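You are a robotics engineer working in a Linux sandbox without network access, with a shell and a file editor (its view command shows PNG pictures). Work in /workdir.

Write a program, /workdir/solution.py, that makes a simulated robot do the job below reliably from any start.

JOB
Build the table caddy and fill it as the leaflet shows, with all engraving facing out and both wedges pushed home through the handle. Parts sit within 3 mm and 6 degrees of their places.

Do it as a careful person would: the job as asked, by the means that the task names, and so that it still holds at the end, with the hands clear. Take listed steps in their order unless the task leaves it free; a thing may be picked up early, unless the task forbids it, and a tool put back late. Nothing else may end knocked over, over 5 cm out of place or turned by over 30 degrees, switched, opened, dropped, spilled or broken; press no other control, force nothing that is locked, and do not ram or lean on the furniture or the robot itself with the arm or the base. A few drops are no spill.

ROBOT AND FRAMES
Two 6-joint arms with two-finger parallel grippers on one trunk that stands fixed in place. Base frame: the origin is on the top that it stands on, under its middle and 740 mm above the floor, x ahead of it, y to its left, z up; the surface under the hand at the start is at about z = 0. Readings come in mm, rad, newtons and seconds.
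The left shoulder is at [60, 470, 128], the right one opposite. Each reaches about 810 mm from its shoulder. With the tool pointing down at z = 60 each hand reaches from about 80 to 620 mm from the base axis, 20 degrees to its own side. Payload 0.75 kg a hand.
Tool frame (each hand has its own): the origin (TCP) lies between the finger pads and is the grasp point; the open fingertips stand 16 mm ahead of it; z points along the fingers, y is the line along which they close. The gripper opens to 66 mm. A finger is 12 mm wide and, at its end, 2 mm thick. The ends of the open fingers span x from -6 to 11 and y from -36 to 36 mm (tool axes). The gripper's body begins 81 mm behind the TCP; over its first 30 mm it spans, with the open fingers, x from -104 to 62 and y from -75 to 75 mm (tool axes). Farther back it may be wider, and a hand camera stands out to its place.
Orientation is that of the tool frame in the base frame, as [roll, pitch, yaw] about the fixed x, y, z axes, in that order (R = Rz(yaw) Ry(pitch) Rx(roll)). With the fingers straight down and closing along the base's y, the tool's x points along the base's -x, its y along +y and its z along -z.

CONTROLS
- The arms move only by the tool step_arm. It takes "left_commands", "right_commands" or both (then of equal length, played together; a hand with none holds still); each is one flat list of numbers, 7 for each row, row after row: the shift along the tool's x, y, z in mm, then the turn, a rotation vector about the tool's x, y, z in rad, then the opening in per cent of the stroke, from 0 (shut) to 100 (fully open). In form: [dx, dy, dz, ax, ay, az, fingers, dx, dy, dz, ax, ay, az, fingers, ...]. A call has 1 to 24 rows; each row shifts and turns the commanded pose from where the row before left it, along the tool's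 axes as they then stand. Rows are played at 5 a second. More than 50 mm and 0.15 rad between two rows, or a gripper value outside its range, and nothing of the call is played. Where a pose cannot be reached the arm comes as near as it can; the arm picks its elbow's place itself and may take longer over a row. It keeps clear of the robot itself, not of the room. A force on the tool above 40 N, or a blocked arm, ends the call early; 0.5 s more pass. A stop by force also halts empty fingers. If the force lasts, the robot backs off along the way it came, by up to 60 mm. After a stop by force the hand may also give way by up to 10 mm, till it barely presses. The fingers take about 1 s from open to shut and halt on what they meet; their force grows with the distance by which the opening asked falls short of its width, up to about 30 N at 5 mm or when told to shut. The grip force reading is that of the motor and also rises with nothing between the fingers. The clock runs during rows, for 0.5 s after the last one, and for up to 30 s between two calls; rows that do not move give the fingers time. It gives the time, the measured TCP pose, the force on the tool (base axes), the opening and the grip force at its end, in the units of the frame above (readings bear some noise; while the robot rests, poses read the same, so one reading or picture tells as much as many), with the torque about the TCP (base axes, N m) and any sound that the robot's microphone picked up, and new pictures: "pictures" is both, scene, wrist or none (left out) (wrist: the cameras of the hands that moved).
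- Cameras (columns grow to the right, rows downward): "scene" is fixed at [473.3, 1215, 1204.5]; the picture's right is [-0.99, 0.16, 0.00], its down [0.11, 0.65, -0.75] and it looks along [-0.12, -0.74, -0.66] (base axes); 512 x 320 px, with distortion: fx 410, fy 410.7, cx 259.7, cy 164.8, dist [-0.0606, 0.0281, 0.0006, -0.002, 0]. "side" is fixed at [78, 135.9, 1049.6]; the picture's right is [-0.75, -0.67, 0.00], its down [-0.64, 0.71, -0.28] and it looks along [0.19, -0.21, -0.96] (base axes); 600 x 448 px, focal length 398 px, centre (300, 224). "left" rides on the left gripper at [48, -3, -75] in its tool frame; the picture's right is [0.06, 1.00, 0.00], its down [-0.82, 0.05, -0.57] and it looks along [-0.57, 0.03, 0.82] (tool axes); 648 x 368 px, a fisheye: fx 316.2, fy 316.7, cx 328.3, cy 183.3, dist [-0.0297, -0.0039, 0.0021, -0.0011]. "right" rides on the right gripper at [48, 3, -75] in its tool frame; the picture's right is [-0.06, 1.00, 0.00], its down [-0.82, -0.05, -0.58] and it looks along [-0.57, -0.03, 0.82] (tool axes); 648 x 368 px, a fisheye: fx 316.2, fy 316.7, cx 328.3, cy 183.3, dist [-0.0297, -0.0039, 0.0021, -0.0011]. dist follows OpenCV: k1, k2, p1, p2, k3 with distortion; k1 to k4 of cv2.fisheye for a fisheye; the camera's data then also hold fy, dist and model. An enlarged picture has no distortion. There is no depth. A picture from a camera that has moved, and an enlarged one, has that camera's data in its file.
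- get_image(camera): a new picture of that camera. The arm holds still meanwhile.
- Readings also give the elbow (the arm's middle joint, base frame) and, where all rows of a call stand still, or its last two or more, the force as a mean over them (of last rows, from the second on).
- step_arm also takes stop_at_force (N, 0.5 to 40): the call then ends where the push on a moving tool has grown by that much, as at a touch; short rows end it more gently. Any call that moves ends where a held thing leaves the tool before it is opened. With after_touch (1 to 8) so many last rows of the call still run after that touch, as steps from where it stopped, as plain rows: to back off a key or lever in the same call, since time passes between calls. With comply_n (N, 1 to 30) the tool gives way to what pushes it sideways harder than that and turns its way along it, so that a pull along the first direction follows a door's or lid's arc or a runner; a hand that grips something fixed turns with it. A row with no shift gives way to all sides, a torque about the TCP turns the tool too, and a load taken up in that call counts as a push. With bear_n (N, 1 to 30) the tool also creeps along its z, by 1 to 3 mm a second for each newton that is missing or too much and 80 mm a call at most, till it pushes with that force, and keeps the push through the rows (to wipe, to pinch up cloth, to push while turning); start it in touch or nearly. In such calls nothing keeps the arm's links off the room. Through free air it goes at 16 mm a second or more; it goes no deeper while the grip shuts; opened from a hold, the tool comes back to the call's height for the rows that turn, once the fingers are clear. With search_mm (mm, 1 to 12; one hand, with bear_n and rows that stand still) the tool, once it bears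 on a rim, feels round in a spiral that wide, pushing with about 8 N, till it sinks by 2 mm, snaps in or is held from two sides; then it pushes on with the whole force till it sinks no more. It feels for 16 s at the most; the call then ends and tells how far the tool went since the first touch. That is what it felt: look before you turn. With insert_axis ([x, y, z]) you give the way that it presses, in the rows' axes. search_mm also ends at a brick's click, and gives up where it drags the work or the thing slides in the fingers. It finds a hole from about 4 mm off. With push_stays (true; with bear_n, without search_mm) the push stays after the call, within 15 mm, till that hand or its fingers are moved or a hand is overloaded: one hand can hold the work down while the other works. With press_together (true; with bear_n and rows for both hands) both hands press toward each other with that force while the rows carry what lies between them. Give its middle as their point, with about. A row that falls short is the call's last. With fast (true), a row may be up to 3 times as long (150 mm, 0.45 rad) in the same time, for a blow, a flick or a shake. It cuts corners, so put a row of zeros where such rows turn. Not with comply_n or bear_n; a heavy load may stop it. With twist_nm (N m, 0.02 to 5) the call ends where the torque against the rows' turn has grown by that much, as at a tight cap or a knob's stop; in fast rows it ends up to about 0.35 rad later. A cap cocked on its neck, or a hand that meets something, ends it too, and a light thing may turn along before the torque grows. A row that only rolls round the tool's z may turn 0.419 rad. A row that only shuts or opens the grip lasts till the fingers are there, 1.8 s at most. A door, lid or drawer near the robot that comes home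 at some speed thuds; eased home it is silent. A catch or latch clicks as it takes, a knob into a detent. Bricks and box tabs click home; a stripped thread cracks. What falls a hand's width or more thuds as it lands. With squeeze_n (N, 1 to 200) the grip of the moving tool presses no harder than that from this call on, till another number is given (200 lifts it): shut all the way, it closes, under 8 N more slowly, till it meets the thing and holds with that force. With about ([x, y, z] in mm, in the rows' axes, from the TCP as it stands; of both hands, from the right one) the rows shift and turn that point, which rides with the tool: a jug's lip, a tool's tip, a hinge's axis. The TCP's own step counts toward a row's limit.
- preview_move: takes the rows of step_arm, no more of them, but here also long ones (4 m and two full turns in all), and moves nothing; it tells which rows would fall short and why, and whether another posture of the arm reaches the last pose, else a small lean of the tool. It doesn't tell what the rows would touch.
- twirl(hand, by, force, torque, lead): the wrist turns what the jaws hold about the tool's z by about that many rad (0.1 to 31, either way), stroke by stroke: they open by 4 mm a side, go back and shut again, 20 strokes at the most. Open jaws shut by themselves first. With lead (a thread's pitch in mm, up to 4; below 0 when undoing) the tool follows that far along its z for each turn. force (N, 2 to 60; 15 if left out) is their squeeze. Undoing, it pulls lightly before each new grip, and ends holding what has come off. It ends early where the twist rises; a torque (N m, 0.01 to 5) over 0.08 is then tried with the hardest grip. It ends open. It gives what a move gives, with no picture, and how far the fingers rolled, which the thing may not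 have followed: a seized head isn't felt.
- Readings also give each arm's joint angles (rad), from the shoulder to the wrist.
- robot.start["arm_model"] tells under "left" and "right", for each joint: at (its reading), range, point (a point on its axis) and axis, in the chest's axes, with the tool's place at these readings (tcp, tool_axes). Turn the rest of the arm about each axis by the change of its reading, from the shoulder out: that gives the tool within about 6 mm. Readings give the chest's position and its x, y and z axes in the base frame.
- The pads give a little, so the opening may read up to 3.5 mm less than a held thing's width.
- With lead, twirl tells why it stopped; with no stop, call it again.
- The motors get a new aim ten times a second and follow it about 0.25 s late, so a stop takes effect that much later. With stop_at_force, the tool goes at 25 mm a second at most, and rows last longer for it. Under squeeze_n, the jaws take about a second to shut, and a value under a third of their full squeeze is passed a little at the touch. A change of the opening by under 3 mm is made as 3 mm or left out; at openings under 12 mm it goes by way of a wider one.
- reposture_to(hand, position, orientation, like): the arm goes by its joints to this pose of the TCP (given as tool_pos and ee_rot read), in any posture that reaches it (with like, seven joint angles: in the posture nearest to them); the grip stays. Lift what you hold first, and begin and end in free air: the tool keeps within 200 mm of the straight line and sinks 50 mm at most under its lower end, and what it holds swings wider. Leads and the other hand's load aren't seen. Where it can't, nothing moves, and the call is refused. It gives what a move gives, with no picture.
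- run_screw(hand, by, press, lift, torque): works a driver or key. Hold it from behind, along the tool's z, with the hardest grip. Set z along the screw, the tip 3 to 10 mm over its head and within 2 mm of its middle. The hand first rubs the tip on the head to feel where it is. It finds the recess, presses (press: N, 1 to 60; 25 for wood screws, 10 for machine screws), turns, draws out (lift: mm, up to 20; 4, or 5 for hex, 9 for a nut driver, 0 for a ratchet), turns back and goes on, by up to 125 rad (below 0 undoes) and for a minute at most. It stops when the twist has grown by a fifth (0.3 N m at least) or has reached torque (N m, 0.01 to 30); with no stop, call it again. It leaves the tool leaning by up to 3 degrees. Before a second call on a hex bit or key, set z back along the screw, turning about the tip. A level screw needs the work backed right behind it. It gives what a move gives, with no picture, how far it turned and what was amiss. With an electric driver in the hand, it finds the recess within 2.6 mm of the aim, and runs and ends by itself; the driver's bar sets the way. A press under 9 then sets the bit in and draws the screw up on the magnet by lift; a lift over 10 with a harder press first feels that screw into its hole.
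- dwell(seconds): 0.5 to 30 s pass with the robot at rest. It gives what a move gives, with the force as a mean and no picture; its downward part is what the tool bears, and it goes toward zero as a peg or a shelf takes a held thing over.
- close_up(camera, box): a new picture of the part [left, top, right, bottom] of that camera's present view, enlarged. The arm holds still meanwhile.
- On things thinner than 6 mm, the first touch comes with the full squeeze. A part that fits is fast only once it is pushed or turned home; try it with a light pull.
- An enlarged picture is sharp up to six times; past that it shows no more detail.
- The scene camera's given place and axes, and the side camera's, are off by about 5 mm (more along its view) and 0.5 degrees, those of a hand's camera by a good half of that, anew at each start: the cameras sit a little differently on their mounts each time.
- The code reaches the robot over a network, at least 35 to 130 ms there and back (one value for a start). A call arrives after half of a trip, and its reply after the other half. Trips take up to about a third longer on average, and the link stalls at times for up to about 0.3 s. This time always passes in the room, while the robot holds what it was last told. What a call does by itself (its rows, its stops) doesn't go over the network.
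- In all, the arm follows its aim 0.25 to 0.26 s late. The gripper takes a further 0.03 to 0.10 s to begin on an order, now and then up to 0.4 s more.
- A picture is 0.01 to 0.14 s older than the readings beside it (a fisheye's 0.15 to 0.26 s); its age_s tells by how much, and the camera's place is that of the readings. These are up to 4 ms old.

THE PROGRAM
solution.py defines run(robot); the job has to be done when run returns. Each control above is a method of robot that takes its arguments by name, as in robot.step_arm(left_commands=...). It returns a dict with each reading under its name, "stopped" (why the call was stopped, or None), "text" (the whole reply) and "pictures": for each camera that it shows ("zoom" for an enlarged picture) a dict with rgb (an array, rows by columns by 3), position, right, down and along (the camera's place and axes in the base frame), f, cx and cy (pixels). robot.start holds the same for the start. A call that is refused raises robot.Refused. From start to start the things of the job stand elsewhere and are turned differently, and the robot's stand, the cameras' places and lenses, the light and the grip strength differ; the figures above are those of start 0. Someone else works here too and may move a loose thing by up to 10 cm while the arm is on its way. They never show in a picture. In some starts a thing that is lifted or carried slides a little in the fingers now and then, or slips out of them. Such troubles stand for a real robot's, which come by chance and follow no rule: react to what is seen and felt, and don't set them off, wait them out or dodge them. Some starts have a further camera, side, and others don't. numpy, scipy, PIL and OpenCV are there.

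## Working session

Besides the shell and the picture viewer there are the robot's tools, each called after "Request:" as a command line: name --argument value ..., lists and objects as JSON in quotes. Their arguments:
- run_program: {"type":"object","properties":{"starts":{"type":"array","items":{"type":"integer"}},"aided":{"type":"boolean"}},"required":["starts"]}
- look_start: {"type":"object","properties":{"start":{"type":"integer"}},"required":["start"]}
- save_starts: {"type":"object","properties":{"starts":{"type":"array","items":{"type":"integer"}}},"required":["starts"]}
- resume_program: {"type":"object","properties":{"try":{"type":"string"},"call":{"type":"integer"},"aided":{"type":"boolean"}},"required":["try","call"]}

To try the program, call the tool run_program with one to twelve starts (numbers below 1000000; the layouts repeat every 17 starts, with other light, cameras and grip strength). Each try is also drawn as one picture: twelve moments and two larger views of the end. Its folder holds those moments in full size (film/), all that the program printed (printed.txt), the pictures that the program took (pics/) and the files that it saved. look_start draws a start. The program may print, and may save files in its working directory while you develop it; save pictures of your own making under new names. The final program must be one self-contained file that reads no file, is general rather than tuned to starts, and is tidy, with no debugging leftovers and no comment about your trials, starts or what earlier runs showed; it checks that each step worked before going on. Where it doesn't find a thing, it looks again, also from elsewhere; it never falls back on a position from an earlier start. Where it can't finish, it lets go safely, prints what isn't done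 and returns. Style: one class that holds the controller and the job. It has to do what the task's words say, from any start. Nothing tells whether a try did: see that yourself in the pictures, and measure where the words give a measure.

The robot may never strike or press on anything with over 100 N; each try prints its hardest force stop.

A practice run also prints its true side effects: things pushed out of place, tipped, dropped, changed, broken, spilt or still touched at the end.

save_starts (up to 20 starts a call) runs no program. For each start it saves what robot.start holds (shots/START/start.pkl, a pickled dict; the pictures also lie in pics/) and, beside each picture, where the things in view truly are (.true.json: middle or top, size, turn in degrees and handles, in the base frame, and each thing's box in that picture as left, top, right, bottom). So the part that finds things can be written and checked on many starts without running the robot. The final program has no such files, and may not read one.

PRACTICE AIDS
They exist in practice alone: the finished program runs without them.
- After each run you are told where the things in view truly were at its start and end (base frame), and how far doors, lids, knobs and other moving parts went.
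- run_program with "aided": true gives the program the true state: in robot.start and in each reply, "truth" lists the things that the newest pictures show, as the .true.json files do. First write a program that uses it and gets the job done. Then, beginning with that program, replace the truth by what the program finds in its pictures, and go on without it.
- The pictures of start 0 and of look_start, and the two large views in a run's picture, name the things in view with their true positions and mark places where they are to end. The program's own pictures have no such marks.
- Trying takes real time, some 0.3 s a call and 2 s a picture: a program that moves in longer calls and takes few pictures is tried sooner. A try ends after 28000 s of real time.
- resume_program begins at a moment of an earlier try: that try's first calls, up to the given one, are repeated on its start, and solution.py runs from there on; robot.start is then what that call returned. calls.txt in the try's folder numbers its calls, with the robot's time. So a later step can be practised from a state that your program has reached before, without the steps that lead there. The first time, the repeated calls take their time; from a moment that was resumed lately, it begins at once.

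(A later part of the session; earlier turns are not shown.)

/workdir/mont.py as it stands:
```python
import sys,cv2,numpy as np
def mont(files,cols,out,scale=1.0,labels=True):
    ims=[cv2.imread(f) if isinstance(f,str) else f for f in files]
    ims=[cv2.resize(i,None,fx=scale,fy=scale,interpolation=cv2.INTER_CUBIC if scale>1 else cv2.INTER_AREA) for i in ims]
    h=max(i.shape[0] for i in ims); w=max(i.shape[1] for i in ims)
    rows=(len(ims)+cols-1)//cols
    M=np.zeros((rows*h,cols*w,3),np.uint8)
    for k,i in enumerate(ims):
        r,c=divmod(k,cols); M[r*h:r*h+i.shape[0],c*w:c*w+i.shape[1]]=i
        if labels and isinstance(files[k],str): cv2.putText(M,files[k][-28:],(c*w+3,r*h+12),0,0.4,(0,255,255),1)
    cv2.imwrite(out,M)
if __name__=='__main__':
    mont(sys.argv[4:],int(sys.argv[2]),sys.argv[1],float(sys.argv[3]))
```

```bash
cd /workdir && cat src/e_motion.py
```

```text
    # ------------------------------------------------------------ planning

    def motor_joints(self, hand, q):
        """The readings at which the joints truly stand at q."""
        frames, errors = arm_frames(hand, q), self.state[self.slots[hand]]
        return q - errors[:6] - errors[6:] * joint_loads(frames, joint_twists(frames))

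    def reach(self, hand, T):
        """The joint angles for a tool pose, or None where it is out of reach."""
        q = arm_joints(hand, T)
        motor = q - self.state[self.slots[hand]][:6]
        return q if q[2] > JOINT_LOW[2] and (motor > JOINT_LOW).all() and (motor < JOINT_HIGH).all() else None

    def carried(self, hand):
        def root(name):
            parent = self.things[name].parent if name in self.things else None
            return root(parent) if parent else name
        return [name for name, thing in self.things.items() if thing.shape and root(name) == hand]

    def obstacles(self, hand, ignore=(), other_arm=True):
        """The planes of everything that this arm must keep off."""
        skip = [*ignore, *self.carried(hand)]
        parts = [placed(self.where(name), thing.shape.solids)
                 for name, thing in self.things.items() if thing.shape and name not in skip]
        if other_arm:
            parts.append(self.hand_planes(OTHER[hand]) - [0, 0, 0, ARM_MARGIN])
        return np.vstack(parts + STANDS + [placed(np.eye(4), ROOM)])

    def hand_points(self, hand, opening=None, load=True):
        """Points of the gripper and of what it holds, in the tool's frame."""
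        frames = finger_frames(np.eye(4), self.reply[hand + "_opening"] if opening is None else opening)
        parts = [apply(T, FINGER.points) for T in frames] + [s.points for s in PALM]
        for name in self.carried(hand) if load else ():
            T = inv(self.where(hand)) @ self.where(name)
            parts += [apply(T, s.points) for s in self.things[name].shape.solids]
        return np.vstack(parts)

    def clearance(self, hand, q, points, planes):
        frames = arm_frames(hand, q)
        cloud = [apply(frames[6], points), apply(frames[1], UPPER_ARM[0].points), apply(frames[2], LOWER_ARM[0].points)]
        return distances(planes, np.vstack(cloud)).min()

    def room_at(self, hand, T, points, planes):
        q = self.reach(hand, T)
        return -np.inf if q is None else self.clearance(hand, q, points, planes)

    def raised(self, hand, T, rise):
        """Joint angles for a pose higher up, drawn in towards the shoulder as far as that takes."""
        inward = unit((SHOULDER[hand] - T[:3, 3]) * [1, 1, 0])
        for draw in (0, 25, 50, 90, 140):
            q = self.reach(hand, shift(*(inward * draw + [0, 0, rise])) @ T)
            if q is not None:
                return q
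        return None

    def route(self, hand, goal, margin=MARGIN):
        """Joint angles along a free way to a tool pose, or None."""
        here, start, end = self.where(hand), self.true_joints(hand), self.reach(hand, goal)
        points, planes = self.hand_points(hand), self.obstacles(hand)
        if end is None or self.clearance(hand, end, points, planes) < 0:
            return None
        ends = [(q, self.clearance(hand, q, points, planes) - 2) for q in (start, end)]

        def free(q):
            need = min(margin, *(room + 0.15 * np.abs((q - other) * LEVERS).max() for other, room in ends))
            return self.clearance(hand, q, points, planes) >= need

        def between(a, b):
            return np.linspace(a, b, int(np.abs((b - a) * LEVERS).max() / 12) + 2)[1:]

        def passable(a, b):
            steps = between(a, b)
            return all(free(q) for k in (3, 1, 4, 2, 0) for q in steps[k::5])

        if passable(start, end):
            return [start, *between(start, end)]
        nodes = [self.raised(hand, T, rise) for T in (here, goal) for rise in (30, 60, 110, 180)]
        nodes += [self.reach(hand, T @ shift(z=-back)) for T in (here, goal) for back in (30, 70, 130)]
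        nodes = [q for q in nodes + [self.reach(hand, PARKED[hand]), (start + end) / 2] if q is not None]
        for a, b in self.random.integers(len(nodes), size=(70, 2)):
            q = (nodes[a] + nodes[b]) / 2 + self.random.normal(size=6) * [0.25, 0.2, 0.2, 0.2, 0.2, 0.4]
            nodes.append(np.clip(q, JOINT_LOW + 0.1, JOINT_HIGH - 0.1))
        nodes = np.array([start, end] + list(filter(free, nodes)))
        lengths, sound = np.linalg.norm((nodes[:, None] - nodes) * LEVERS, axis=2) + 30, set()
        for _ in range(400):
            before, chain = dijkstra(lengths, indices=1, return_predecessors=True)[1], [0]
            if before[0] < 0:
                return None
            while chain[-1] != 1:
                chain.append(before[chain[-1]])
            for a, b in zip(chain, chain[1:]):
                if (a, b) not in sound and not passable(nodes[a], nodes[b]):
                    lengths[a, b] = lengths[b, a] = np.inf
                    break
                sound.add((a, b))
            else:
                return [start] + [q for a, b in zip(chain, chain[1:]) for q in between(nodes[a], nodes[b])]
        return None

    # ------------------------------------------------------------ moving

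    def command(self, hand, T):
        """The pose to command for the tool to be truly at T."""
        q = arm_joints(hand, T @ inv(screw(self.state[self.slots[hand + " play"]])))
        return arm_frames(hand, self.motor_joints(hand, q))[-1]

    def play(self, hand, aims, rest=0, **options):
        """Commands poses one after the other, then rests for some rows."""
        rows, last = [], self.aim[hand]
        for aim in aims:
            step = gap(last, aim)
            count = int(max(np.linalg.norm(step[:3]) / 48, np.linalg.norm(step[3:]) / 0.145)) + 1
            rows += [blend(last, aim, (k + 1) / count) for k in range(count)]
            last = aim
        rows += [last] * rest
        for k in range(0, len(rows), 24):
            numbers = []
            for aim in rows[k:k + 24]:
                step = gap(self.aim[hand], aim)
                step = np.r_[step[:3].round(1), step[3:].round(4)]
                numbers += [*step.tolist(), float(100 * self.opening[hand] / STROKE)]
                self.aim[hand] = self.aim[hand] @ pose(rot(step[3:]), step[:3])
            self.take(self.robot.step_arm(**{hand + "_commands": numbers}, **options))
            if "short" in self.reply["text"]:
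                self.adrift.add(hand)
            if self.reply["stopped"] or span(self.aim[hand], self.read[hand]) > 60:
                self.aim[hand] = self.read[hand]
                self.adrift.add(hand)
                raise RuntimeError(f"the {hand} arm was stopped: {self.reply['stopped']}")

    def realign(self, hand):
        """Rows go on from the robot's own aim, which a stop or a release may shift. This sets it anew."""
        T = self.aim[hand]
        try:
            self.take(self.robot.reposture_to(
                hand=hand, position=T[:3, 3].tolist(), like=list(self.reply[hand + "_joint angles"]),
                orientation=Rotation.from_matrix(T[:3, :3]).as_euler("xyz").tolist()))
            self.adrift.discard(hand)
        except self.robot.Refused:
            self.adrift.add(hand)

    def travel(self, hand, goal, rest=2, path=None):
        """Moves the tool to a pose through free air."""
        path = path or self.route(hand, goal) or self.route(hand, goal, MARGIN / 2)
        if path is None:
            raise RuntimeError(f"no free way for the {hand} arm")
        if hand in self.adrift:
            self.realign(hand)
        self.trim[hand] = np.zeros(6)
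        poses = [arm_frames(hand, q)[-1] for q in path]
        steps = [gap(A, B) for A, B in zip(poses, poses[1:])]
        times = np.cumsum([0] + [max(np.linalg.norm(s[:3]) / 40, np.linalg.norm(s[3:]) / 0.13) for s in steps])
        count = int(times[-1] * 1.15) + 2
        phase = np.arange(1, count + 1) / count
        moments = (phase - 0.1 * np.sin(2 * np.pi * phase)) * times[-1]
        joints = np.array([np.interp(moments, times, column) for column in np.transpose(path)]).T
        self.play(hand, [self.command(hand, arm_frames(hand, q)[-1]) for q in joints], rest)
        if hand in self.adrift or span(self.aim[hand], self.read[hand]) > 25:
            self.realign(hand)

    def park(self, hand):
        if span(self.where(hand), PARKED[hand]) > 60:
            self.travel(hand, PARKED[hand], 0)

    def trimmed(self, hand, T):
        """The joint angles to command so that the tool, held back by friction, comes to rest at T."""
        return arm_joints(hand, self.command(hand, T)) + self.trim[hand]

    def slide(self, hand, goal, pace=10.0, rest=0, **options):
        """Moves the tool straight to a pose."""
        start, end = self.aim[hand], arm_frames(hand, self.trimmed(hand, goal))[-1]
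        count = int(span(start, end) / pace) + 1
        self.play(hand, [blend(start, end, (k + 1) / count) for k in range(count)], rest, **options)

    def run_in(self, hand, goal, back):
        """Backs off and comes in again. Every joint comes from afar, so its friction acts the same each time."""
        start = arm_joints(hand, shift(*back) @ goal) - arm_joints(hand, goal)
        start = np.where(np.abs(start) > np.abs(RUN_UP) / 2, np.sign(start), np.sign(RUN_UP)) * np.maximum(
            np.abs(start), np.abs(RUN_UP))
        start[1] = min(start[1], RUN_UP[1])
        q = self.trimmed(hand, goal)
        self.play(hand, [arm_frames(hand, q + start * share)[-1]
                         for share in (0.35, 0.7, 1, 1, 0.8, 0.6, 0.4, 0.2, 0)], 2)

    def miss(self, hand, goal, points, way):
        """How far points of the tool's frame lie from where they should. Along the way in it counts less."""
        errors = apply(self.where(hand), points) - apply(goal, points)
        along = errors @ unit(way)
        return max(np.linalg.norm(errors - np.outer(along, unit(way)), axis=1).max(), np.abs(along).max() / 3)

    def settle(self, hand, goal, back, points, tolerance, runs=5):
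        """Runs in to a pose again and again, each time aiming off by what the run before missed."""
        for run in range(runs):
            tried = self.trim[hand].any()
            target = goal if tried else shift(*10 * unit(back)) @ goal
            self.run_in(hand, target, back)
            miss = self.miss(hand, target, points, back)
            if tried and miss < tolerance * (1 + 0.1 * run):
                break
            self.correct(hand, target, 0.4 if tried and miss < 3 else 1)

    def correct(self, hand, goal, share):
        """Aims off by a share of what the tool now misses."""
        error = arm_joints(hand, goal) - arm_joints(hand, self.where(hand))
        self.trim[hand] = np.clip(self.trim[hand] + share * error, -3 * DEG, 3 * DEG)

    def dipped(self, hand, T, point, depth):
        """A tool pose after the shoulder alone has lowered a point of the tool's frame."""
        q = arm_joints(hand, T)
        q[1] += depth / np.linalg.norm((apply(T, point) - SHOULDER[hand])[:2])
        return arm_frames(hand, q)[-1] @ inv(arm_frames(hand, arm_joints(hand, T))[-1]) @ T

    def grip(self, hand, opening, rows=3, **options):
        self.opening[hand] = opening
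        self.play(hand, [], rows, **options)

    # ------------------------------------------------------------ looking

    def viewpoint(self, hand, target, bearing, tilt, distance, roll):
        """The tool pose from which the hand's camera has a point ahead of the fingers."""
        sight = pose(None, target) @ turn("z", bearing) @ turn("y", -tilt) @ turn("z", roll) @ DOWN
        return sight @ shift(z=-distance) @ turn("y", 20) @ shift(*-self.mount[hand][:3, 3])

    def watch(self, hand, points, bearing, tilt, distance, roll=0.0, ignore=()):
        """Brings a hand's camera to where it has a clear view of some points, near the view asked for."""
        target, wish = (points.min(0) + points.max(0)) / 2, np.array([bearing, tilt, distance, roll])
        cloud, planes, screens = self.hand_points(hand), self.obstacles(hand), self.obstacles(hand, ignore, False)
        screens = np.vstack([screens, self.hand_planes(OTHER[hand])])
        sparse, choices = points[::len(points) // 40 + 1], []
        for k in range(160):
            change = self.random.normal(size=4) * k / 80
            T = self.viewpoint(hand, target, *(wish + change * [25, 12, 40, 35]))
            if self.room_at(hand, T, cloud, planes) > MARGIN:
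                hidden = blocked(screens, apply(T, self.mount[hand][:3, 3]), sparse, -1.0).mean()
                choices.append((np.linalg.norm(change) + 6 * hidden, k, T))
            if choices and min(choices)[0] < k / 60:
                break
        for _, _, T in sorted(choices)[:3]:
            path = self.route(hand, T)
            if path:
                self.travel(hand, T, 3, path)
                return True
        return False

    def look(self, hand, names, points=None, rough=False):
        return self.match(self.snap(hand, points), names, rough)
```

```bash
cd /workdir && cat src/f_handling.py src/z_run.py; cat dev.py aid.py dev_all.py
```

```text
    # ------------------------------------------------------------ handling

    def near(self, name):
        """A thing, and the flat parts around it whose edges help to place it."""
        middle = self.where(name)[:3, 3]
        return [name] + [other for other, thing in self.things.items() if thing.shape and thing.shape.flat
                         and np.linalg.norm(self.where(other)[:3, 3] - middle) < 200]

    def choose_grasp(self, hand, name, goal, ignore=()):
        """The grasp, and the twin turn of the thing at its goal, that leave the most room at both ends."""
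        how, here = HANDLING[name], self.where(name)
        planes, known = self.obstacles(hand, [name, *ignore], False), {}
        clouds = [self.hand_points(hand, opening, False) for opening in (how.opening, how.width + 10)]

        def room(T, end):
            key = (end, *T.round(1).ravel())
            if key not in known:
                above = [shift(z=25 + end * max(how.stages, default=(0,))[0]) @ T, T @ shift(z=-how.clear - 25)]
                known[key] = -np.inf
                if all(self.reach(hand, pose_above) is not None for pose_above in above):
                    known[key] = min(self.room_at(hand, T, clouds[end], planes), 12) - 0.1 * arm_joints(hand, T)[5] ** 2
            return known[key]

        best = (-np.inf, None, None)
        for cost, grasp in sorted(how.grasps, key=lambda pair: pair[0]):
            first = room(here @ grasp, 0) if 12 - cost > best[0] else -np.inf
            for twin in how.twins if first > 2 else ():
                last = room(goal @ inv(twin) @ grasp, 1)
                score = 0.9 * min(first, last) + 0.1 * max(first, last) - cost if last > 2 else -np.inf
                if score > best[0]:
                    best = (score, grasp, twin)
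        return best

    def close_on(self, hand, name, grasp):
        """Comes to a thing along the fingers, looking on the way, and shuts them on it."""
        how = HANDLING[name]
        self.travel(hand, self.where(name) @ grasp @ shift(z=-how.clear - 25), 3)
        if name not in self.look(hand, self.near(name), self.outline(name), True):
            self.doubted.add(name)
        self.grip(hand, how.opening)
        goal = self.where(name) @ grasp
        tolerance = min(0.15 * (how.opening - how.width), 1.5)
        self.settle(hand, goal @ shift(z=-how.clear), -16 * goal[:3, 2], [(0, 0, TIP)], tolerance)
        self.slide(hand, goal, 8, 1)
        self.grip(hand, 0, squeeze_n=how.squeeze)
        if not self.holds(hand, name):
            self.let_go(hand, name)
            raise RuntimeError(f"the fingers missed the {name}")

    def holds(self, hand, name):
        return -4 < self.reply[hand + "_opening"] - HANDLING[name].width < 2.5

    def let_go(self, hand, name):
        """Opens the fingers and draws them back."""
        how = HANDLING[name]
        self.grip(hand, min(how.opening, how.width + 10))
        self.adrift.add(hand)
        self.play(hand, [self.aim[hand] @ shift(z=-share * (how.clear + 25)) for share in np.arange(1, 7) / 6])
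        self.grip(hand, STROKE, 1, squeeze_n=200)

    def pick(self, hand, name, goal):
        """Lifts a thing in a grasp that also suits its goal."""
        self.park(OTHER[hand])
        _, grasp, twin = self.choose_grasp(hand, name, goal)
        if grasp is None:
            raise RuntimeError(f"no room to handle the {name}")
        self.close_on(hand, name, grasp)
        off = gap(self.where(name) @ grasp, self.where(hand)) * [1, 0, 1, 0, 1, 0]
        self.put(name, inv(grasp @ screw(off)) @ twin, np.zeros(6), hand)
        self.loosen(name, spread(0.3, 0.4, 0.3, 0.7, 0.3, 0.7), self.where(hand) @ shift(z=TIP - 5))
        self.unsettle(name, 0.5)
        self.slide(hand, shift(z=25) @ self.where(hand), 8)

    def tool_for(self, name, T):
        """The tool pose that puts a held thing at T."""
        return T @ inv(self.relative(name, self.things[name].parent))

    def seat(self, name):
        """Where a part belongs, going by the part that guides it in."""
        host = HANDLING[name].host
        return self.where(host) @ inv(ON_BASE[host]) @ ON_BASE[name]

    def offset(self, name, T):
        """How far a thing's feet lie from where they would with the thing at T."""
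        return apply(self.where(name), HANDLING[name].feet) - apply(T, HANDLING[name].feet)

    def focus(self, name):
        return np.vstack([apply(self.where("base"), corners(-106, 106, -66, 66, 0, WALL)), self.outline(name)])

    def observe(self, hand, name, rough=False):
        """Looks at a part and the caddy together. Tells whether the picture shows both."""
        for loose in (name, "base"):
            self.unsettle(loose, 0.05)
        if self.things[name].parent == OTHER[hand]:
            self.look(OTHER[hand], self.near("base") + [name], self.focus(name), rough)
        seen = self.look(hand, self.near("base") + [name], self.focus(name), rough)
        return name in seen and len(seen) > 1

    def inspect(self, hand, name):
        """Looks at a part and the caddy from the views that suit it."""
        seen = False
        for bearing, tilt in HANDLING[name].views:
            points = np.vstack([apply(T, HANDLING[name].feet) for T in (self.where(name), self.seat(name))])
            points = np.vstack([points + step for step in corners(-15, 15, -15, 15, 10, 25)])
            if self.watch(hand, points, bearing, tilt, 320, ignore=[name, "base"]):
                seen |= self.observe(hand, name, not seen)
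        return seen

    def enter(self, name, seat, level, tilt, look):
        """Gets a held thing into the opening that it meets `level` above its seat.

        A tab has next to no play along its slot. So the plate is tilted till one corner leads, that corner is
        dipped in, and the plate is slid to the slot's end, where it drops.
        """
        hand, feet = self.things[name].parent, HANDLING[name].feet
        low = feet.mean(0) if not tilt else feet[int(tilt > 0)]
        lean = shift(-0.28 * tilt) @ shift(*low) @ turn("z", -tilt) @ shift(*-low)
        onward = np.sign(tilt) * seat(0)[:3, 0]

        def hover():
            entry, foot = self.tool_for(name, seat(level - 1) @ lean), apply(self.relative(name, hand), low)
            above = self.dipped(hand, entry, foot, -4)
            return above, 18 * unit(apply(above, foot) - apply(entry, foot)), apply(self.relative(name, hand), feet)

        def lead():
            return apply(self.where(name), low) - apply(seat(level), low)

        def dip(depth):
            foot = apply(self.relative(name, hand), low)
            self.play(hand, [self.dipped(hand, self.aim[hand], foot, depth * share) for share in (0.4, 0.7, 1)], 1)

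        for _ in range(3):
            self.settle(hand, *hover(), 0.65, 6)
            look()
            above, back, points = hover()
            if self.miss(hand, above, points, back) < 0.85:
                break
        touch = 0.3 + 0.25 * abs(tilt)
        for _ in range(3):
            if lead()[2] + touch > 0.6:
                dip(lead()[2] + touch)
        for _ in range(6):
            if tilt and lead()[2] > -3.2 and lead() @ onward < 0.6:
                self.play(hand, [shift(*step * onward) @ self.aim[hand] for step in (1.5, 3)])
        if lead()[2] > -3.2:
            dip(5)
        look(True)
        return lead()[2] < -2.3

    def sink(self, name, seat, level, look):
        """Lowers a thing that has entered its opening, and tells whether it got down to a level."""
        for push in (1, 3, 4):
            self.slide(self.things[name].parent, self.tool_for(name, seat(level - push)), 4, 2)
            look(True)
            if self.offset(name, seat(level))[:, 2].max() < (3 if level else 1):
                break
        return self.offset(name, seat(level))[:, 2].max() < (6 if level else 3)

    def lower(self, name, seat, stages, look):
        """Brings a held thing down through its openings, till it stands on its seat."""
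        hand = self.things[name].parent
        side = np.sign(seat(0)[:3, 0] @ (SHOULDER[hand] - seat(0)[:3, 3]))
        for (level, tilt), (below, _) in zip(stages, [*stages[1:], (-8, 0)]):
            for attempt in range(10):
                if (self.enter(name, seat, level, tilt * side * (-1) ** attempt, look)
                        and self.sink(name, seat, below + 8, look)):
                    break
            else:
                raise RuntimeError(f"the {name} doesn't go in")

    def set_in(self, name):
        """Puts a held part into the caddy from above."""
        hand, how = self.things[name].parent, HANDLING[name]

        def seat(level):
            upward = self.where(how.host) @ inv(ON_BASE[how.host])
            return shift(*level * upward[:3, 2]) @ self.seat(name)

        def look(touched=False):
            for loose in (name, "base") if touched else ():
                self.unsettle(loose, 0.35)
            self.observe(OTHER[hand], name, touched)

        self.travel(hand, self.tool_for(name, seat(how.stages[0][0] + 25)))
        if not self.inspect(OTHER[hand], name):
            raise RuntimeError(f"the {name} isn't seen in the hand")
        self.lower(name, seat, how.stages, look)
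        self.let_go(hand, name)
        self.put(name, ON_BASE[name], np.zeros(6), "base")
        self.unsettle(name)
        look(True)

    def set_base(self):
        """Slides the base to where both arms reach all of it."""
        hand = HANDLING["base"].hand
        self.park(OTHER[hand])
        if abs(gap(self.where("base"), SITE)[5]) > np.pi / 2:
            self.put("base", self.where("base") @ turn("z", 180), spread(0.5, 0.5, 0.3, 0.1, 0.1, 0.2))
        grasp = min((g for _, g in HANDLING["base"].grasps), key=lambda g: -min(
            self.room_at(hand, T @ g, self.hand_points(hand, 14), self.obstacles(hand, ["base"], False))
            + 0 for T in (self.where("base"), SITE)))
        self.close_on(hand, "base", grasp)
        hold = self.relative(hand, "base")
        self.slide(hand, shift(z=4) @ self.where(hand), 4)
        self.slide(hand, shift(z=4) @ SITE @ hold, 12, 2)
        self.aim_here(hand)
        T = self.where(hand) @ inv(hold)
        self.put("base", shift(*T[:2, 3], SITE[2, 3]) @ turn("z", heading(T[:3, 0])), spread(4, 4, 0.3, 0.1, 0.1, 3))
        self.let_go(hand, "base")
        points = self.outline("base")
        if self.watch(hand, points, -70, 20, 280, ignore=["base"]):
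            self.look(hand, ["base"], points, True)

    def aim_here(self, hand):
        """Takes the strain off the arm."""
        self.play(hand, [blend(self.aim[hand], shift(z=3) @ self.read[hand], 0.7)], 1)



def run(robot):
    CaddyJob(robot).do_job()
import sys,os,pickle,time,traceback,copy
sys.path.insert(0,'/workdir')
from job import *
import job
np.set_printoptions(precision=2,suppress=True,linewidth=170)
def deg(g): return np.r_[g[:3],np.degrees(g[3:])]
def xyz(T): return np.r_[T[:3,3],Rotation.from_matrix(T[:3,:3]).as_euler('xyz',degrees=True)]
class Spy:
    def __init__(s,r): s.r=r; s.start=r.start; s.Refused=r.Refused; s.calls=0; s.last=None
    def __getattr__(s,n):
        def call(**k): s.calls+=1; s.last=getattr(s.r,n)(**k); return s.last
        return call
class Dev(CaddyJob):
    def __init__(s,robot,resume=None):
        robot=Spy(robot); s.n=0; s.logf=open('log.txt','w'); os.makedirs('views',exist_ok=True)
        if resume:
            s.restore(resume); s.robot=robot; robot.calls=getattr(s,'calls',0); s.take(robot.start)
        else: super().__init__(robot)
    def accept(s,f): s.state,s.cov=f.state,f.cov
    def log(s,*a): print(f"[{s.reply['time']:.0f}]",*a,file=s.logf,flush=True)
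    def memory(s):
        if s.robot is not None: s.calls=s.robot.calls
        d={k:v for k,v in s.__dict__.items() if k not in('robot','logf','views')}
        d['reply']={k:v for k,v in s.reply.items() if k!='pictures'}
        d['things']={n:Record(**{**t.__dict__,'shape':None if t.shape is SHAPES.get(n) else t.shape}) for n,t in s.things.items()}
        return d
    def restore(s,d):
        if isinstance(d,str): d=pickle.load(open(d,'rb'))
        if isinstance(d,tuple): d=d[0]
        s.anchor={}; s.__dict__.update(copy.deepcopy(d))
        for n,t in s.things.items(): t.shape=t.shape or SHAPES.get(n)
    def mark(s,tag):
        s.calls=s.robot.calls
        pickle.dump(s.memory(),open(f'mark_{tag}.pkl','wb')); s.log('MARK',tag,'call',s.calls)
    def take(s,reply):
        super().take(reply)
        if reply.get('stopped') or 'short' in reply.get('text',''): s.log('STOP',reply['stopped'],[l for l in reply['text'].split('\n') if not l.startswith(('left_','right_','chest','time'))])
    def snap(s,hand,points=None):
        v=super().snap(hand,points); s.n+=1; v.n=s.n
        pic=list(s.robot.last['pictures'].values())[0]
        pickle.dump((s.memory(),pic,hand),open(f'views/{s.n:03d}.pkl','wb')); return v
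    def fit(s,view,names,rough=False):
        t=time.process_time(); f=super().fit(view,names,rough)
        s.log('fit',view.n,view.hand,'rough' if rough else '',{n:(round(float(v),2),f.count[n]) for n,v in f.share.items()},f'{time.process_time()-t:.2f}s')
        if s.robot is not None: cv2.imwrite(f'views/{view.n:03d}.jpg',s.draw(view,names,f.state))
        return f
    def draw(s,view,names,state=None,scale=1):
        state=s.state if state is None else state
        im=np.ascontiguousarray(view.rgb[...,::-1].clip(0,255).astype(np.uint8))
        if scale!=1: im=cv2.resize(im,None,fx=scale,fy=scale,interpolation=cv2.INTER_CUBIC)
        cam=s.where(view.hand+' camera',state)
        for n,(P,T,N,K) in s.visible_edges(view,names,state).items():
            p=(project(view,apply(inv(cam)@s.where(n,state),P))+0.5)*scale-0.5
            for q,k in zip(p,K): cv2.circle(im,tuple(np.round(q*16).astype(int).tolist()),12,[(0,0,255),(255,0,255),(0,255,0),(255,255,0)][k],-1,cv2.LINE_AA,4)
        cv2.putText(im,f'{view.n} {view.hand} t{s.reply["time"]:.0f}',(3,14),0,0.5,(0,255,255),1)
        return im
    def calib(s):
        for h in HANDS:
            e=s.state[s.slots[h]]; s.log(h,'off',np.degrees(e[:6]),'flex',np.degrees(e[7:11]),'mount',deg(s.state[s.slots[h+' camera']]),'+-',np.sqrt(np.diag(s.cov)[s.slots[h+' camera']])[:3],'play',deg(s.state[s.slots[h+' play']]))
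def load(run,n):
    """offline: the job's memory and the view as they were at picture n"""
    d,pic,hand=pickle.load(open(f'/workdir/runs/{run}/views/{n:03d}.pkl','rb'))
    j=Dev.__new__(Dev); j.restore(d); j.robot=None; j.logf=sys.stdout
    v=make_view(pic,hand); v.n=n; return j,v
from dev import *
class Aid(Dev):
    NAMES={'ketchup bottle':'ketchup','mustard bottle':'mustard','salt shaker':'salt','pepper shaker':'pepper','toothpick dispenser':'toothpicks'}
    def aided_survey(s):
        T={t['name']:t for t in s.robot.start['truth']}
        b=T['caddy base']; d=T['caddy deck']; h=T['caddy handle']['centre']
        R=shift(h[0]-110,h[1],0)
        s.put('racks',R,spread(1,1,.2,.05,.05,.2)); s.put('walls',R,spread(0,0,0,0,0,0))
        for n,P in IN_RACK.items(): s.put(n,P,spread(1.5,.3,.6,1.5,.3,.2),'racks')
        s.put('base',shift(*b['centre'][:2],BASE_TOP-BASE_THICK/2)@turn('z',b['yaw']),spread(1,1,.3,.1,.1,.5))
        s.put('deck',shift(*d['centre'][:2],23)@turn('z',-90),spread(1,1,.5,.1,.1,.5))
        l=T.get('caddy leaflet',{'centre':[600,28],'yaw':-90}); s.put('leaflet',shift(*l['centre'][:2])@turn('z',l['yaw']+90),spread(0,0,0,0,0,0))
        for k,n in s.NAMES.items():
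            if k in T: s.put(n,shift(*T[k]['centre'][:2]),spread(1.5,1.5,.2,.1,.1,0))
            else: s.log('not in truth',n)
    def truth(s,*names):
        for t in s.robot.last.get('truth',[]):
            if any(n in t['name'] for n in names): s.log('   truth',t['name'],t['centre'],t['yaw'],t['tilt'])
    def run_in(s,hand,goal,back):
        super().run_in(hand,goal,back)
        T=s.where(hand); s.log('   run',hand,'err',T[:3,3]-goal[:3,3],np.degrees(rotvec(T[:3,:3]@goal[:3,:3].T)),'q',np.degrees(arm_joints(hand,T)-arm_joints(hand,goal)),'F',s.reply[hand+'_wrist_force'])
    def miss(s,*a):
        m=super().miss(*a); s.log('      miss',round(m,2)); return m
    def rel(s,name,place=None):
        s.log(name,'vs place',deg(gap(ON_BASE[name] if place is None else place,s.relative(name,'base'))).round(1))
    def enter(s,name,seat,level,tilt,look):
        ok=super().enter(name,seat,level,tilt,look); s.log('ENTER',name,level,tilt,ok,s.offset(name,seat(level)).ravel().round(1),'F',s.reply[s.things[name].parent+'_wrist_force']); return ok
    def sink(s,name,seat,level,look):
        ok=super().sink(name,seat,level,look); s.log('SINK',name,level,ok,s.offset(name,seat(level)).ravel().round(1),'F',s.reply[s.things[name].parent+'_wrist_force'],'base',xyz(s.where('base'))[[0,1,5]].round()); return ok
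    def choose_grasp(s,hand,name,goal,ignore=()):
        t=time.process_time(); r=super().choose_grasp(hand,name,goal,ignore)
        if r[1] is not None:
            A=s.where(name)@r[1]; B=goal@inv(r[2])@r[1]
            s.log('GRASP',name,round(r[0],1),'q',np.degrees(arm_joints(hand,A)).round(),np.degrees(arm_joints(hand,B)).round(),'z',A[:3,2],B[:3,2],f'{time.process_time()-t:.1f}s')
        return r
    def holds(s,hand,name):
        s.log('opening',s.reply[hand+'_opening'],s.reply[hand+'_gripper_force']); return super().holds(hand,name)
    def watch(s,hand,points,*a,**k):
        ok=super().watch(hand,points,*a,**k); d=points.mean(0)-s.where(hand+' camera')[:3,3]
        s.log('watch',hand,a,ok,'got',round(heading(d)),round(np.degrees(np.arccos(-unit(d)[2]))),round(np.linalg.norm(d))); return ok
    def realign(s,hand):
        a=s.read[hand]; super().realign(hand); s.log('realign',hand,round(span(a,s.read[hand]),1),hand in s.adrift)
import sys
sys.path.insert(0,'/workdir')
from aid import *
def run(robot):
    j=Aid(robot); j.aided_survey()
    try: body(j)
    except Exception: j.log(traceback.format_exc())
def calib(j):
    for h,sg in (('right',-1),('left',1)):
        j.park(OTHER[h])
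        for a in ((-70,15,300,0),(-70,25,280,70),(-70,25,280,-70),(-90,48,300,0)):
            P=j.outline('base')
            if j.watch(h,P,a[0]*sg,*a[1:],ignore=['base']): j.look(h,['base'],P,True)
        if h=='right':
            P=j.outline('deck')
            if j.watch(h,P,35,25,280,ignore=['deck']): j.look(h,['deck'],P,True)
    names=list(IN_RACK)
    P=j.outline(*names[:5])
    for a in ((-70,35,330),(-10,45,330)):
        if j.watch('left',P,*a,ignore=names+['racks']): j.look('left',names,P,True)
    j.calib()
def part(j,name):
    j.pick(HANDLING[name].hand,name,j.seat(name)); j.mark('held_'+name.replace(' ','_'))
    j.set_in(name); j.rel(name); j.mark(name.replace(' ','_'))
def body(j):
    calib(j); j.set_base(); j.log('base',xyz(j.where('base'))); j.truth('base'); j.mark('based')
    for name in ('handle','first end wall','second end wall','near long wall','far long wall','deck'): part(j,name)
```

```bash
cd /workdir; ls; ls runs | tail -8; cat lg.py crop.py raw.py multi.py
```

```text
__pycache__
aid.py
ba.py
build.py
cal1.py
cal2.py
crop.py
dev.py
dev_all.py
dev_plates.py
dump.py
exp1.py
exp2.py
exp3.py
exp4.py
job.py
kin.py
lg.py
meas1.py
meas2.py
meas3.py
mont.py
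multi.py
ortho.py
pics
plot.py
raw.py
resid.py
runs
shots
solution.py
src
start0
stats.py
stats2.py
t.py
tab2.py
tools_cmp.py
tools_tab.py
v
vis.py
xlib.py
026_start3
027_start0
028_start0
029_start0
030_start3
031_start0
031_start14
031_start3
# lg.py RUN [pattern] : condensed log
import sys,re
pat=sys.argv[2] if len(sys.argv)>2 else 'ENTER|SINK|STOP|Error|vs place|File'
import glob
for f in sorted(glob.glob(f'/workdir/runs/{sys.argv[1]}*/log.txt')):
    print('==',f.split('/')[-2])
    for l in open(f):
        if re.search(pat,l): print(re.sub(r' +',' ',l.rstrip())[:230])
# crop.py RUN name half n... : enlarged crops round a thing's feet, raw and with the fitted edges
import sys
from dev import *
from mont import mont
run,name,half=sys.argv[1],sys.argv[2],int(sys.argv[3]); ims=[]
for n in sys.argv[4:]:
    j,v=load(run,int(n)); j.log=lambda *a:None
    names=j.near('base')+[name]; j.unsettle(name,0.07); j.match(v,names)
    S=320/(2*half); raw=cv2.resize(v.rgb[...,::-1].clip(0,255).astype(np.uint8),None,fx=S,fy=S,interpolation=cv2.INTER_CUBIC); dr=j.draw(v,names,scale=S)
    for f in HANDLING[name].feet[:2]*[0.83,1,1]:
        p=(project(v,apply(inv(j.where(v.hand+' camera'))@j.where(name),f))+.5)*S
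        for im in (raw,dr): ims.append(cv2.getRectSubPix(im,(320,320),tuple(p.tolist())))
mont(ims,4,'v/a.png',1)
# raw.py RUN cols scale n... : raw pictures (or with prefix j: drawn) -> v/a.png
import sys,pickle,cv2
from mont import mont
ims=[]
for n in sys.argv[4:]:
    if n[0]=='j': ims.append(cv2.imread(f'runs/{sys.argv[1]}/views/{int(n[1:]):03d}.jpg')); continue
    d,pic,h=pickle.load(open(f'runs/{sys.argv[1]}/views/{int(n):03d}.pkl','rb')); im=pic['rgb'][...,::-1].copy(); cv2.putText(im,n+' '+h,(3,14),0,0.5,(0,255,255),1); ims.append(im)
mont(ims,int(sys.argv[2]),'v/a.png',float(sys.argv[3]))
# multi.py RUNNO cols scale starts(comma) n... -> v/a.png
import sys,pickle,cv2
from mont import mont
ims=[]
for s in sys.argv[4].split(','):
  for n in sys.argv[5:]:
    r=f'runs/{sys.argv[1]}_start{s}/views'
    if n[0]=='j': ims.append(cv2.imread(f'{r}/{int(n[1:]):03d}.jpg')); continue
    d,pic,h=pickle.load(open(f'{r}/{int(n):03d}.pkl','rb')); im=pic['rgb'][...,::-1].copy(); cv2.putText(im,f's{s} {n} {h}',(3,14),0,0.5,(0,255,255),1); ims.append(im)
mont(ims,int(sys.argv[2]),'v/a.png',float(sys.argv[3]))
```

View /workdir/start0/pics/000_side.png

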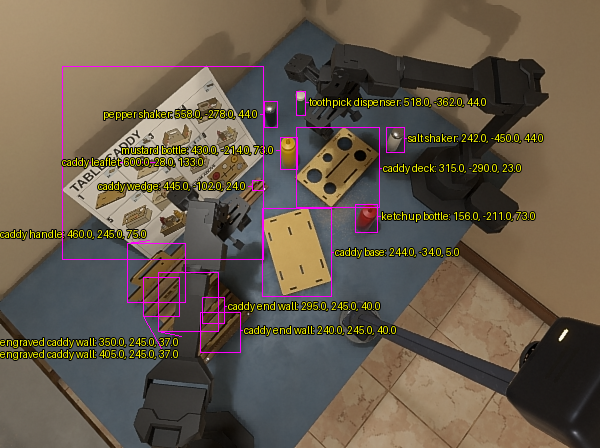

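```bash
cd /workdir && python3 lg.py 031 'ENTER|SINK|STOP|Error|vs place|MARK|GRASP' | cut -c1-200
```

```text
== 031_start0
[98] MARK based call 44
[98] GRASP handle 11.9 q [-30. 21. 78. 0. 80. 60.] [-69. 29. 67. 0. 84. -69.] z [ 0.01 -0. -1. ] [ 0. 0. -1.] 0.0s
[114] MARK held_handle call 52
[144] ENTER handle 8 6.5 True [-0.8 0. 11.1 0.1 0.3 -3.6] F [-1.1, 2.4, 0.4]
[148] SINK handle 0 True [-0.4 0.4 -0.5 -0.4 0.1 -0.2] F [-1.7, 6.9, 1.7] base [236. 7. 180.]
[154] handle vs place [ 0. -0.3 -0. -0.1 0.1 0. ]
[154] MARK handle call 75
[161] GRASP first end wall 8.2 q [-29. -14. 146. -42. 41. 92.] [-51. 24. 97. -30. 40. 59.] z [ 0. -0.5 -0.87] [-0. -0.5 -0.87] 0.1s
[180] MARK held_first_end_wall call 87
[222] ENTER first end wall 8 -6.5 True [-0.1 -0.5 -5.5 -0.9 0. 4. ] F [-1.7, 2.3, 1.9]
[225] SINK first end wall 0 True [ 0.1 0.2 0.2 -0.2 0.2 0.9] F [-4.2, 2.9, 3.8] base [ 235. 8. -180.]
[232] first end wall vs place [-0.1 0. -0. 0.1 -0. -0. ]
[232] MARK first_end_wall call 120
[237] GRASP second end wall 8.7 q [-23. -5. 137. -41. 44. 96.] [-77. 10. 118. -16. 23. 26.] z [ 0. -0.5 -0.87] [ 0. -0.5 -0.87] 0.1s
[253] MARK held_second_end_wall call 130
[298] ENTER second end wall 8 -6.5 False [-2.4 6.1 0.2 -1.8 6.6 9. ] F [-1.2, -0.7, 9.8]
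[338] ENTER second end wall 8 6.5 False [-1.9 -5. 2.1 -4.2 -5. -0.3] F [-0.8, 7.0, 4.6]
[383] ENTER second end wall 8 -6.5 False [-0.2 0.6 -1.3 0.1 1.4 9.9] F [1.1, -4.5, 5.4]
[406] ENTER second end wall 8 6.5 True [ 0.3 0.4 5.9 0.2 1. -3.9] F [-1.2, 3.7, 1.5]
[412] SINK second end wall 0 True [0.5 0.7 0.1 0.8 0.7 0.8] F [-0.8, 3.2, 4.7] base [ 255. -1. -178.]
[420] second end wall vs place [-0. -0.1 0.1 -0.2 0.1 -0.2]
[420] MARK second_end_wall call 239
[424] GRASP near long wall 1.3 q [ -24. 12. 109. -23. 53. -100.] [-57. 32. 78. -17. 81. -54.] z [ 0.01 -0.34 -0.94] [-0.34 -0.01 -0.94] 0.1s
[446] MARK held_near_long_wall call 250
[470] ENTER near long wall 50.0 0.0 True [-1.4 2.4 -7.8 -1.4 3. -6.5] F [-2.5, 2.9, -0.2]
[474] SINK near long wall 16 True [-0.4 0.8 -2.5 -0.4 1.4 -2.4] F [1.6, -2.4, 0.2] base [ 257. -1. -178.]
[501] ENTER near long wall 8 1.5 False [-0.8 0.1 -1.7 -0.8 0.6 -1.4] F [7.9, -3.4, 5.2]
[522] ENTER near long wall 8 -1.5 True [ 0.2 -0.6 -2.4 0.2 1.5 1.6] F [-8.0, 7.0, 2.3]
[530] SINK near long wall 0 False [ 0.4 0.1 3.1 0.4 -0.1 4.2] F [2.2, 0.1, 13.8] base [ 252. 1. -177.]
[555] ENTER near long wall 8 1.5 True [ 1.3 0.9 1.4 1.5 -1. -2.6] F [8.3, -6.2, 4.4]
[563] SINK near long wall 0 False [ 0.6 -2.2 7.4 0.6 -1.5 3.8] F [-0.6, 1.9, 11.3] base [ 251. 1. -176.]
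[582] ENTER near long wall 8 -1.5 True [ 0.3 -1.3 -2.4 0.2 0.7 1.4] F [-6.8, 5.1, 0.4]
[592] SINK near long wall 0 False [ 0.2 -0.4 0.7 0.4 -1.2 7.8] F [3.1, -0.5, 14.0] base [ 251. 1. -177.]
[628] ENTER near long wall 8 1.5 False [ 0.6 -1.1 0.7 0.6 -0.9 -1.2] F [6.6, -2.9, 6.5]
[664] ENTER near long wall 8 -1.5 False [ 2.5 -2.3 -0.2 2.4 -0.6 1.5] F [-5.5, 3.4, 7.8]
[696] ENTER near long wall 8 1.5 False [-1.7 4.2 0.3 -1.3 0.6 0.2] F [6.6, 1.2, 7.0]
[756] ENTER near long wall 8 -1.5 False [ 2.8 -3. -0.2 2.6 -1.6 1.6] F [-6.2, 5.3, 10.0]
[770] ENTER near long wall 8 1.5 False [-1.2 -0.1 0.6 -1.2 -0.2 0.2] F [7.5, -2.6, 9.0]
[801] ENTER near long wall 8 -1.5 False [ 3.2 -3.3 -0.2 2.9 -0.9 0.9] F [-7.0, 5.6, 11.2]
 raise RuntimeError(f"the {name} doesn't go in")
RuntimeError: the near long wall doesn't go in
== 031_start14
[94] MARK based call 44
[94] GRASP handle 11.8 q [-30. 20. 80. 0. 80. 60.] [-70. 28. 68. -0. 84. -73.] z [ 0.01 -0. -1. ] [ 0. -0. -1.] 0.0s
[111] MARK held_handle call 52
[145] ENTER handle 8 6.5 True [-0.7 0.5 11.2 0.2 0.2 -4. ] F [1.0, -2.6, 1.3]
[149] SINK handle 0 True [-0.4 0.4 -0.4 -0.4 0.3 -0.4] F [-1.6, 6.8, 2.7] base [ 227. 8. -177.]
[154] handle vs place [ 0. -0.2 0. -0.1 0.1 -0. ]
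[154] MARK handle call 77
[161] GRASP first end wall 8.2 q [-29. -15. 147. -42. 40. 91.] [-52. 21. 101. -29. 36. 55.] z [ 0. -0.5 -0.87] [ 0.03 -0.5 -0.87] 0.1s
[182] MARK held_first_end_wall call 89
[207] ENTER first end wall 8 -6.5 True [-0.2 -0.1 -3.9 -0.5 0.5 6.1] F [4.4, -5.5, 1.1]
[211] SINK first end wall 0 True [ 0.1 -0.3 -0.1 -0.1 -0.3 -0.1] F [-4.3, 8.7, 5.8] base [ 227. 11. -177.]
[217] first end wall vs place [-0.1 0.1 0. 0.1 0.1 -0.1]
[217] MARK first_end_wall call 113
[222] GRASP second end wall 5.5 q [-51. 10. 112. 7. 66. 35.] [-82. 40. 64. 1. 87. 4.] z [ 0.01 0.17 -0.98] [-0.01 0.17 -0.99] 0.1s
[239] MARK held_second_end_wall call 123
 raise RuntimeError(f"no free way for the {hand} arm")
RuntimeError: no free way for the left arm
== 031_start3
[96] MARK based call 44
[96] GRASP handle 11.9 q [-39. 18. 83. 0. 79. 51.] [-70. 29. 68. 0. 84. -67.] z [ 0.01 -0. -1. ] [ 0. -0. -1.] 0.0s
[112] MARK held_handle call 52
[155] ENTER handle 8 6.5 True [-0.9 0.7 11.9 0.1 0.3 -4.1] F [1.6, -2.5, 1.0]
[159] SINK handle 0 True [-0.3 0.3 -0.4 -0.3 -0. -0.4] F [-2.2, 3.0, 3.8] base [223. 5. 177.]
[164] handle vs place [ 0.1 -0.3 0.1 -0.1 0.1 0. ]
[164] MARK handle call 83
[171] GRASP first end wall 7.4 q [-49. -16. 148. -39. 31. 72.] [-52. 24. 96. -30. 40. 61.] z [ 0. -0.5 -0.87] [-0.03 -0.5 -0.87] 0.1s
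[192] MARK held_first_end_wall call 95
[237] ENTER first end wall 8 -6.5 True [ 0. -0.5 -4.1 -1. 0.1 5.5] F [4.2, -5.4, 1.6]
[244] SINK first end wall 0 True [ 0.2 -0.3 0.3 0.1 -0.3 0.8] F [-2.4, 1.8, 5.4] base [222. 8. 177.]
[251] first end wall vs place [-0.2 -0.1 0. 0.2 0.1 -0.1]
[251] MARK first_end_wall call 132
[256] GRASP second end wall 8.3 q [-39. -9. 140. -42. 36. 83.] [-78. 9. 120. -19. 23. 31.] z [ 0. -0.5 -0.87] [-0.02 -0.5 -0.87] 0.1s
[272] MARK held_second_end_wall call 142
[311] ENTER second end wall 8 -6.5 True [-0.1 -0.3 -6.3 1. 0.2 3.2] F [1.3, -7.0, 0.1]
[316] SINK second end wall 0 True [-0.2 0.2 0.2 0.3 0.1 -0.1] F [-0.2, 8.4, 6.2] base [222. 10. 176.]
[322] second end wall vs place [ 0.1 0.1 -0. 0.1 0.2 0. ]
[322] MARK second_end_wall call 173
[325] GRASP near long wall 1.5 q [ -34. 8. 114. -22. 48. -111.] [-59. 29. 83. -16. 80. -50.] z [ 0.01 -0.34 -0.94] [-0.34 0.02 -0.94] 0.1s
[348] MARK held_near_long_wall call 184
[384] ENTER near long wall 50.0 0.0 True [-0.5 0.9 -6.7 -0.5 0.9 -5.9] F [0.2, 1.5, -0.3]
[388] SINK near long wall 16 True [-0.5 -0.6 -1. -0.4 -0.1 -0.9] F [0.5, -0.2, 2.1] base [223. 11. 176.]
[403] ENTER near long wall 8 1.5 False [-0.7 -0.3 0.6 -0.7 -0.2 -1.3] F [0.9, 1.8, 4.2]
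[423] ENTER near long wall 8 -1.5 True [ 0.1 -0.2 -3.9 0.3 1.1 0.5] F [-5.3, 6.8, 0.5]
[433] SINK near long wall 0 False [0.6 0.4 2.3 0.6 0.2 4.1] F [2.0, 0.8, 14.2] base [224. 10. 175.]
[459] ENTER near long wall 8 1.5 False [ 0.3 1.4 0.8 0.2 -0.3 -1.7] F [5.9, -0.9, 6.9]
[497] ENTER near long wall 8 -1.5 True [ 0.3 -1.2 -3.6 0.4 -1.1 1.1] F [-6.7, 7.3, 5.9]
[507] SINK near long wall 0 False [-0.5 0.3 1.2 -0.4 -0.1 7. ] F [2.1, 1.7, 14.8] base [223. 10. 175.]
[529] ENTER near long wall 8 1.5 False [-0.1 1.2 0.8 -0.2 -0.5 -1.8] F [6.2, -0.9, 7.4]
[564] ENTER near long wall 8 -1.5 True [ 0.2 -1.4 -3. 0.2 -2.2 2.3] F [-6.1, 6.5, 8.7]
[574] SINK near long wall 0 False [-0.3 -0.8 1.3 -0.3 -2.7 8.7] F [2.3, 0.2, 15.8] base [221. 12. 174.]
[598] ENTER near long wall 8 1.5 False [-0.3 0.8 0.6 -0.3 -0.1 -1.9] F [5.3, -0.9, 7.8]
[635] ENTER near long wall 8 -1.5 True [-0.3 -0.5 -3.6 -0.1 0.4 0.2] F [-4.0, 3.8, 0.8]
[645] SINK near long wall 0 True [ 0.1 -0.9 1.9 0.1 -1.4 2.8] F [0.6, 1.3, 14.6] base [216. 16. 175.]
[652] near long wall vs place [-0.4 -0.3 0. 0.1 0. 0.1]
[652] MARK near_long_wall call 391
 raise RuntimeError(f"no room to handle the {name}")
RuntimeError: no room to handle the far long wall
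```

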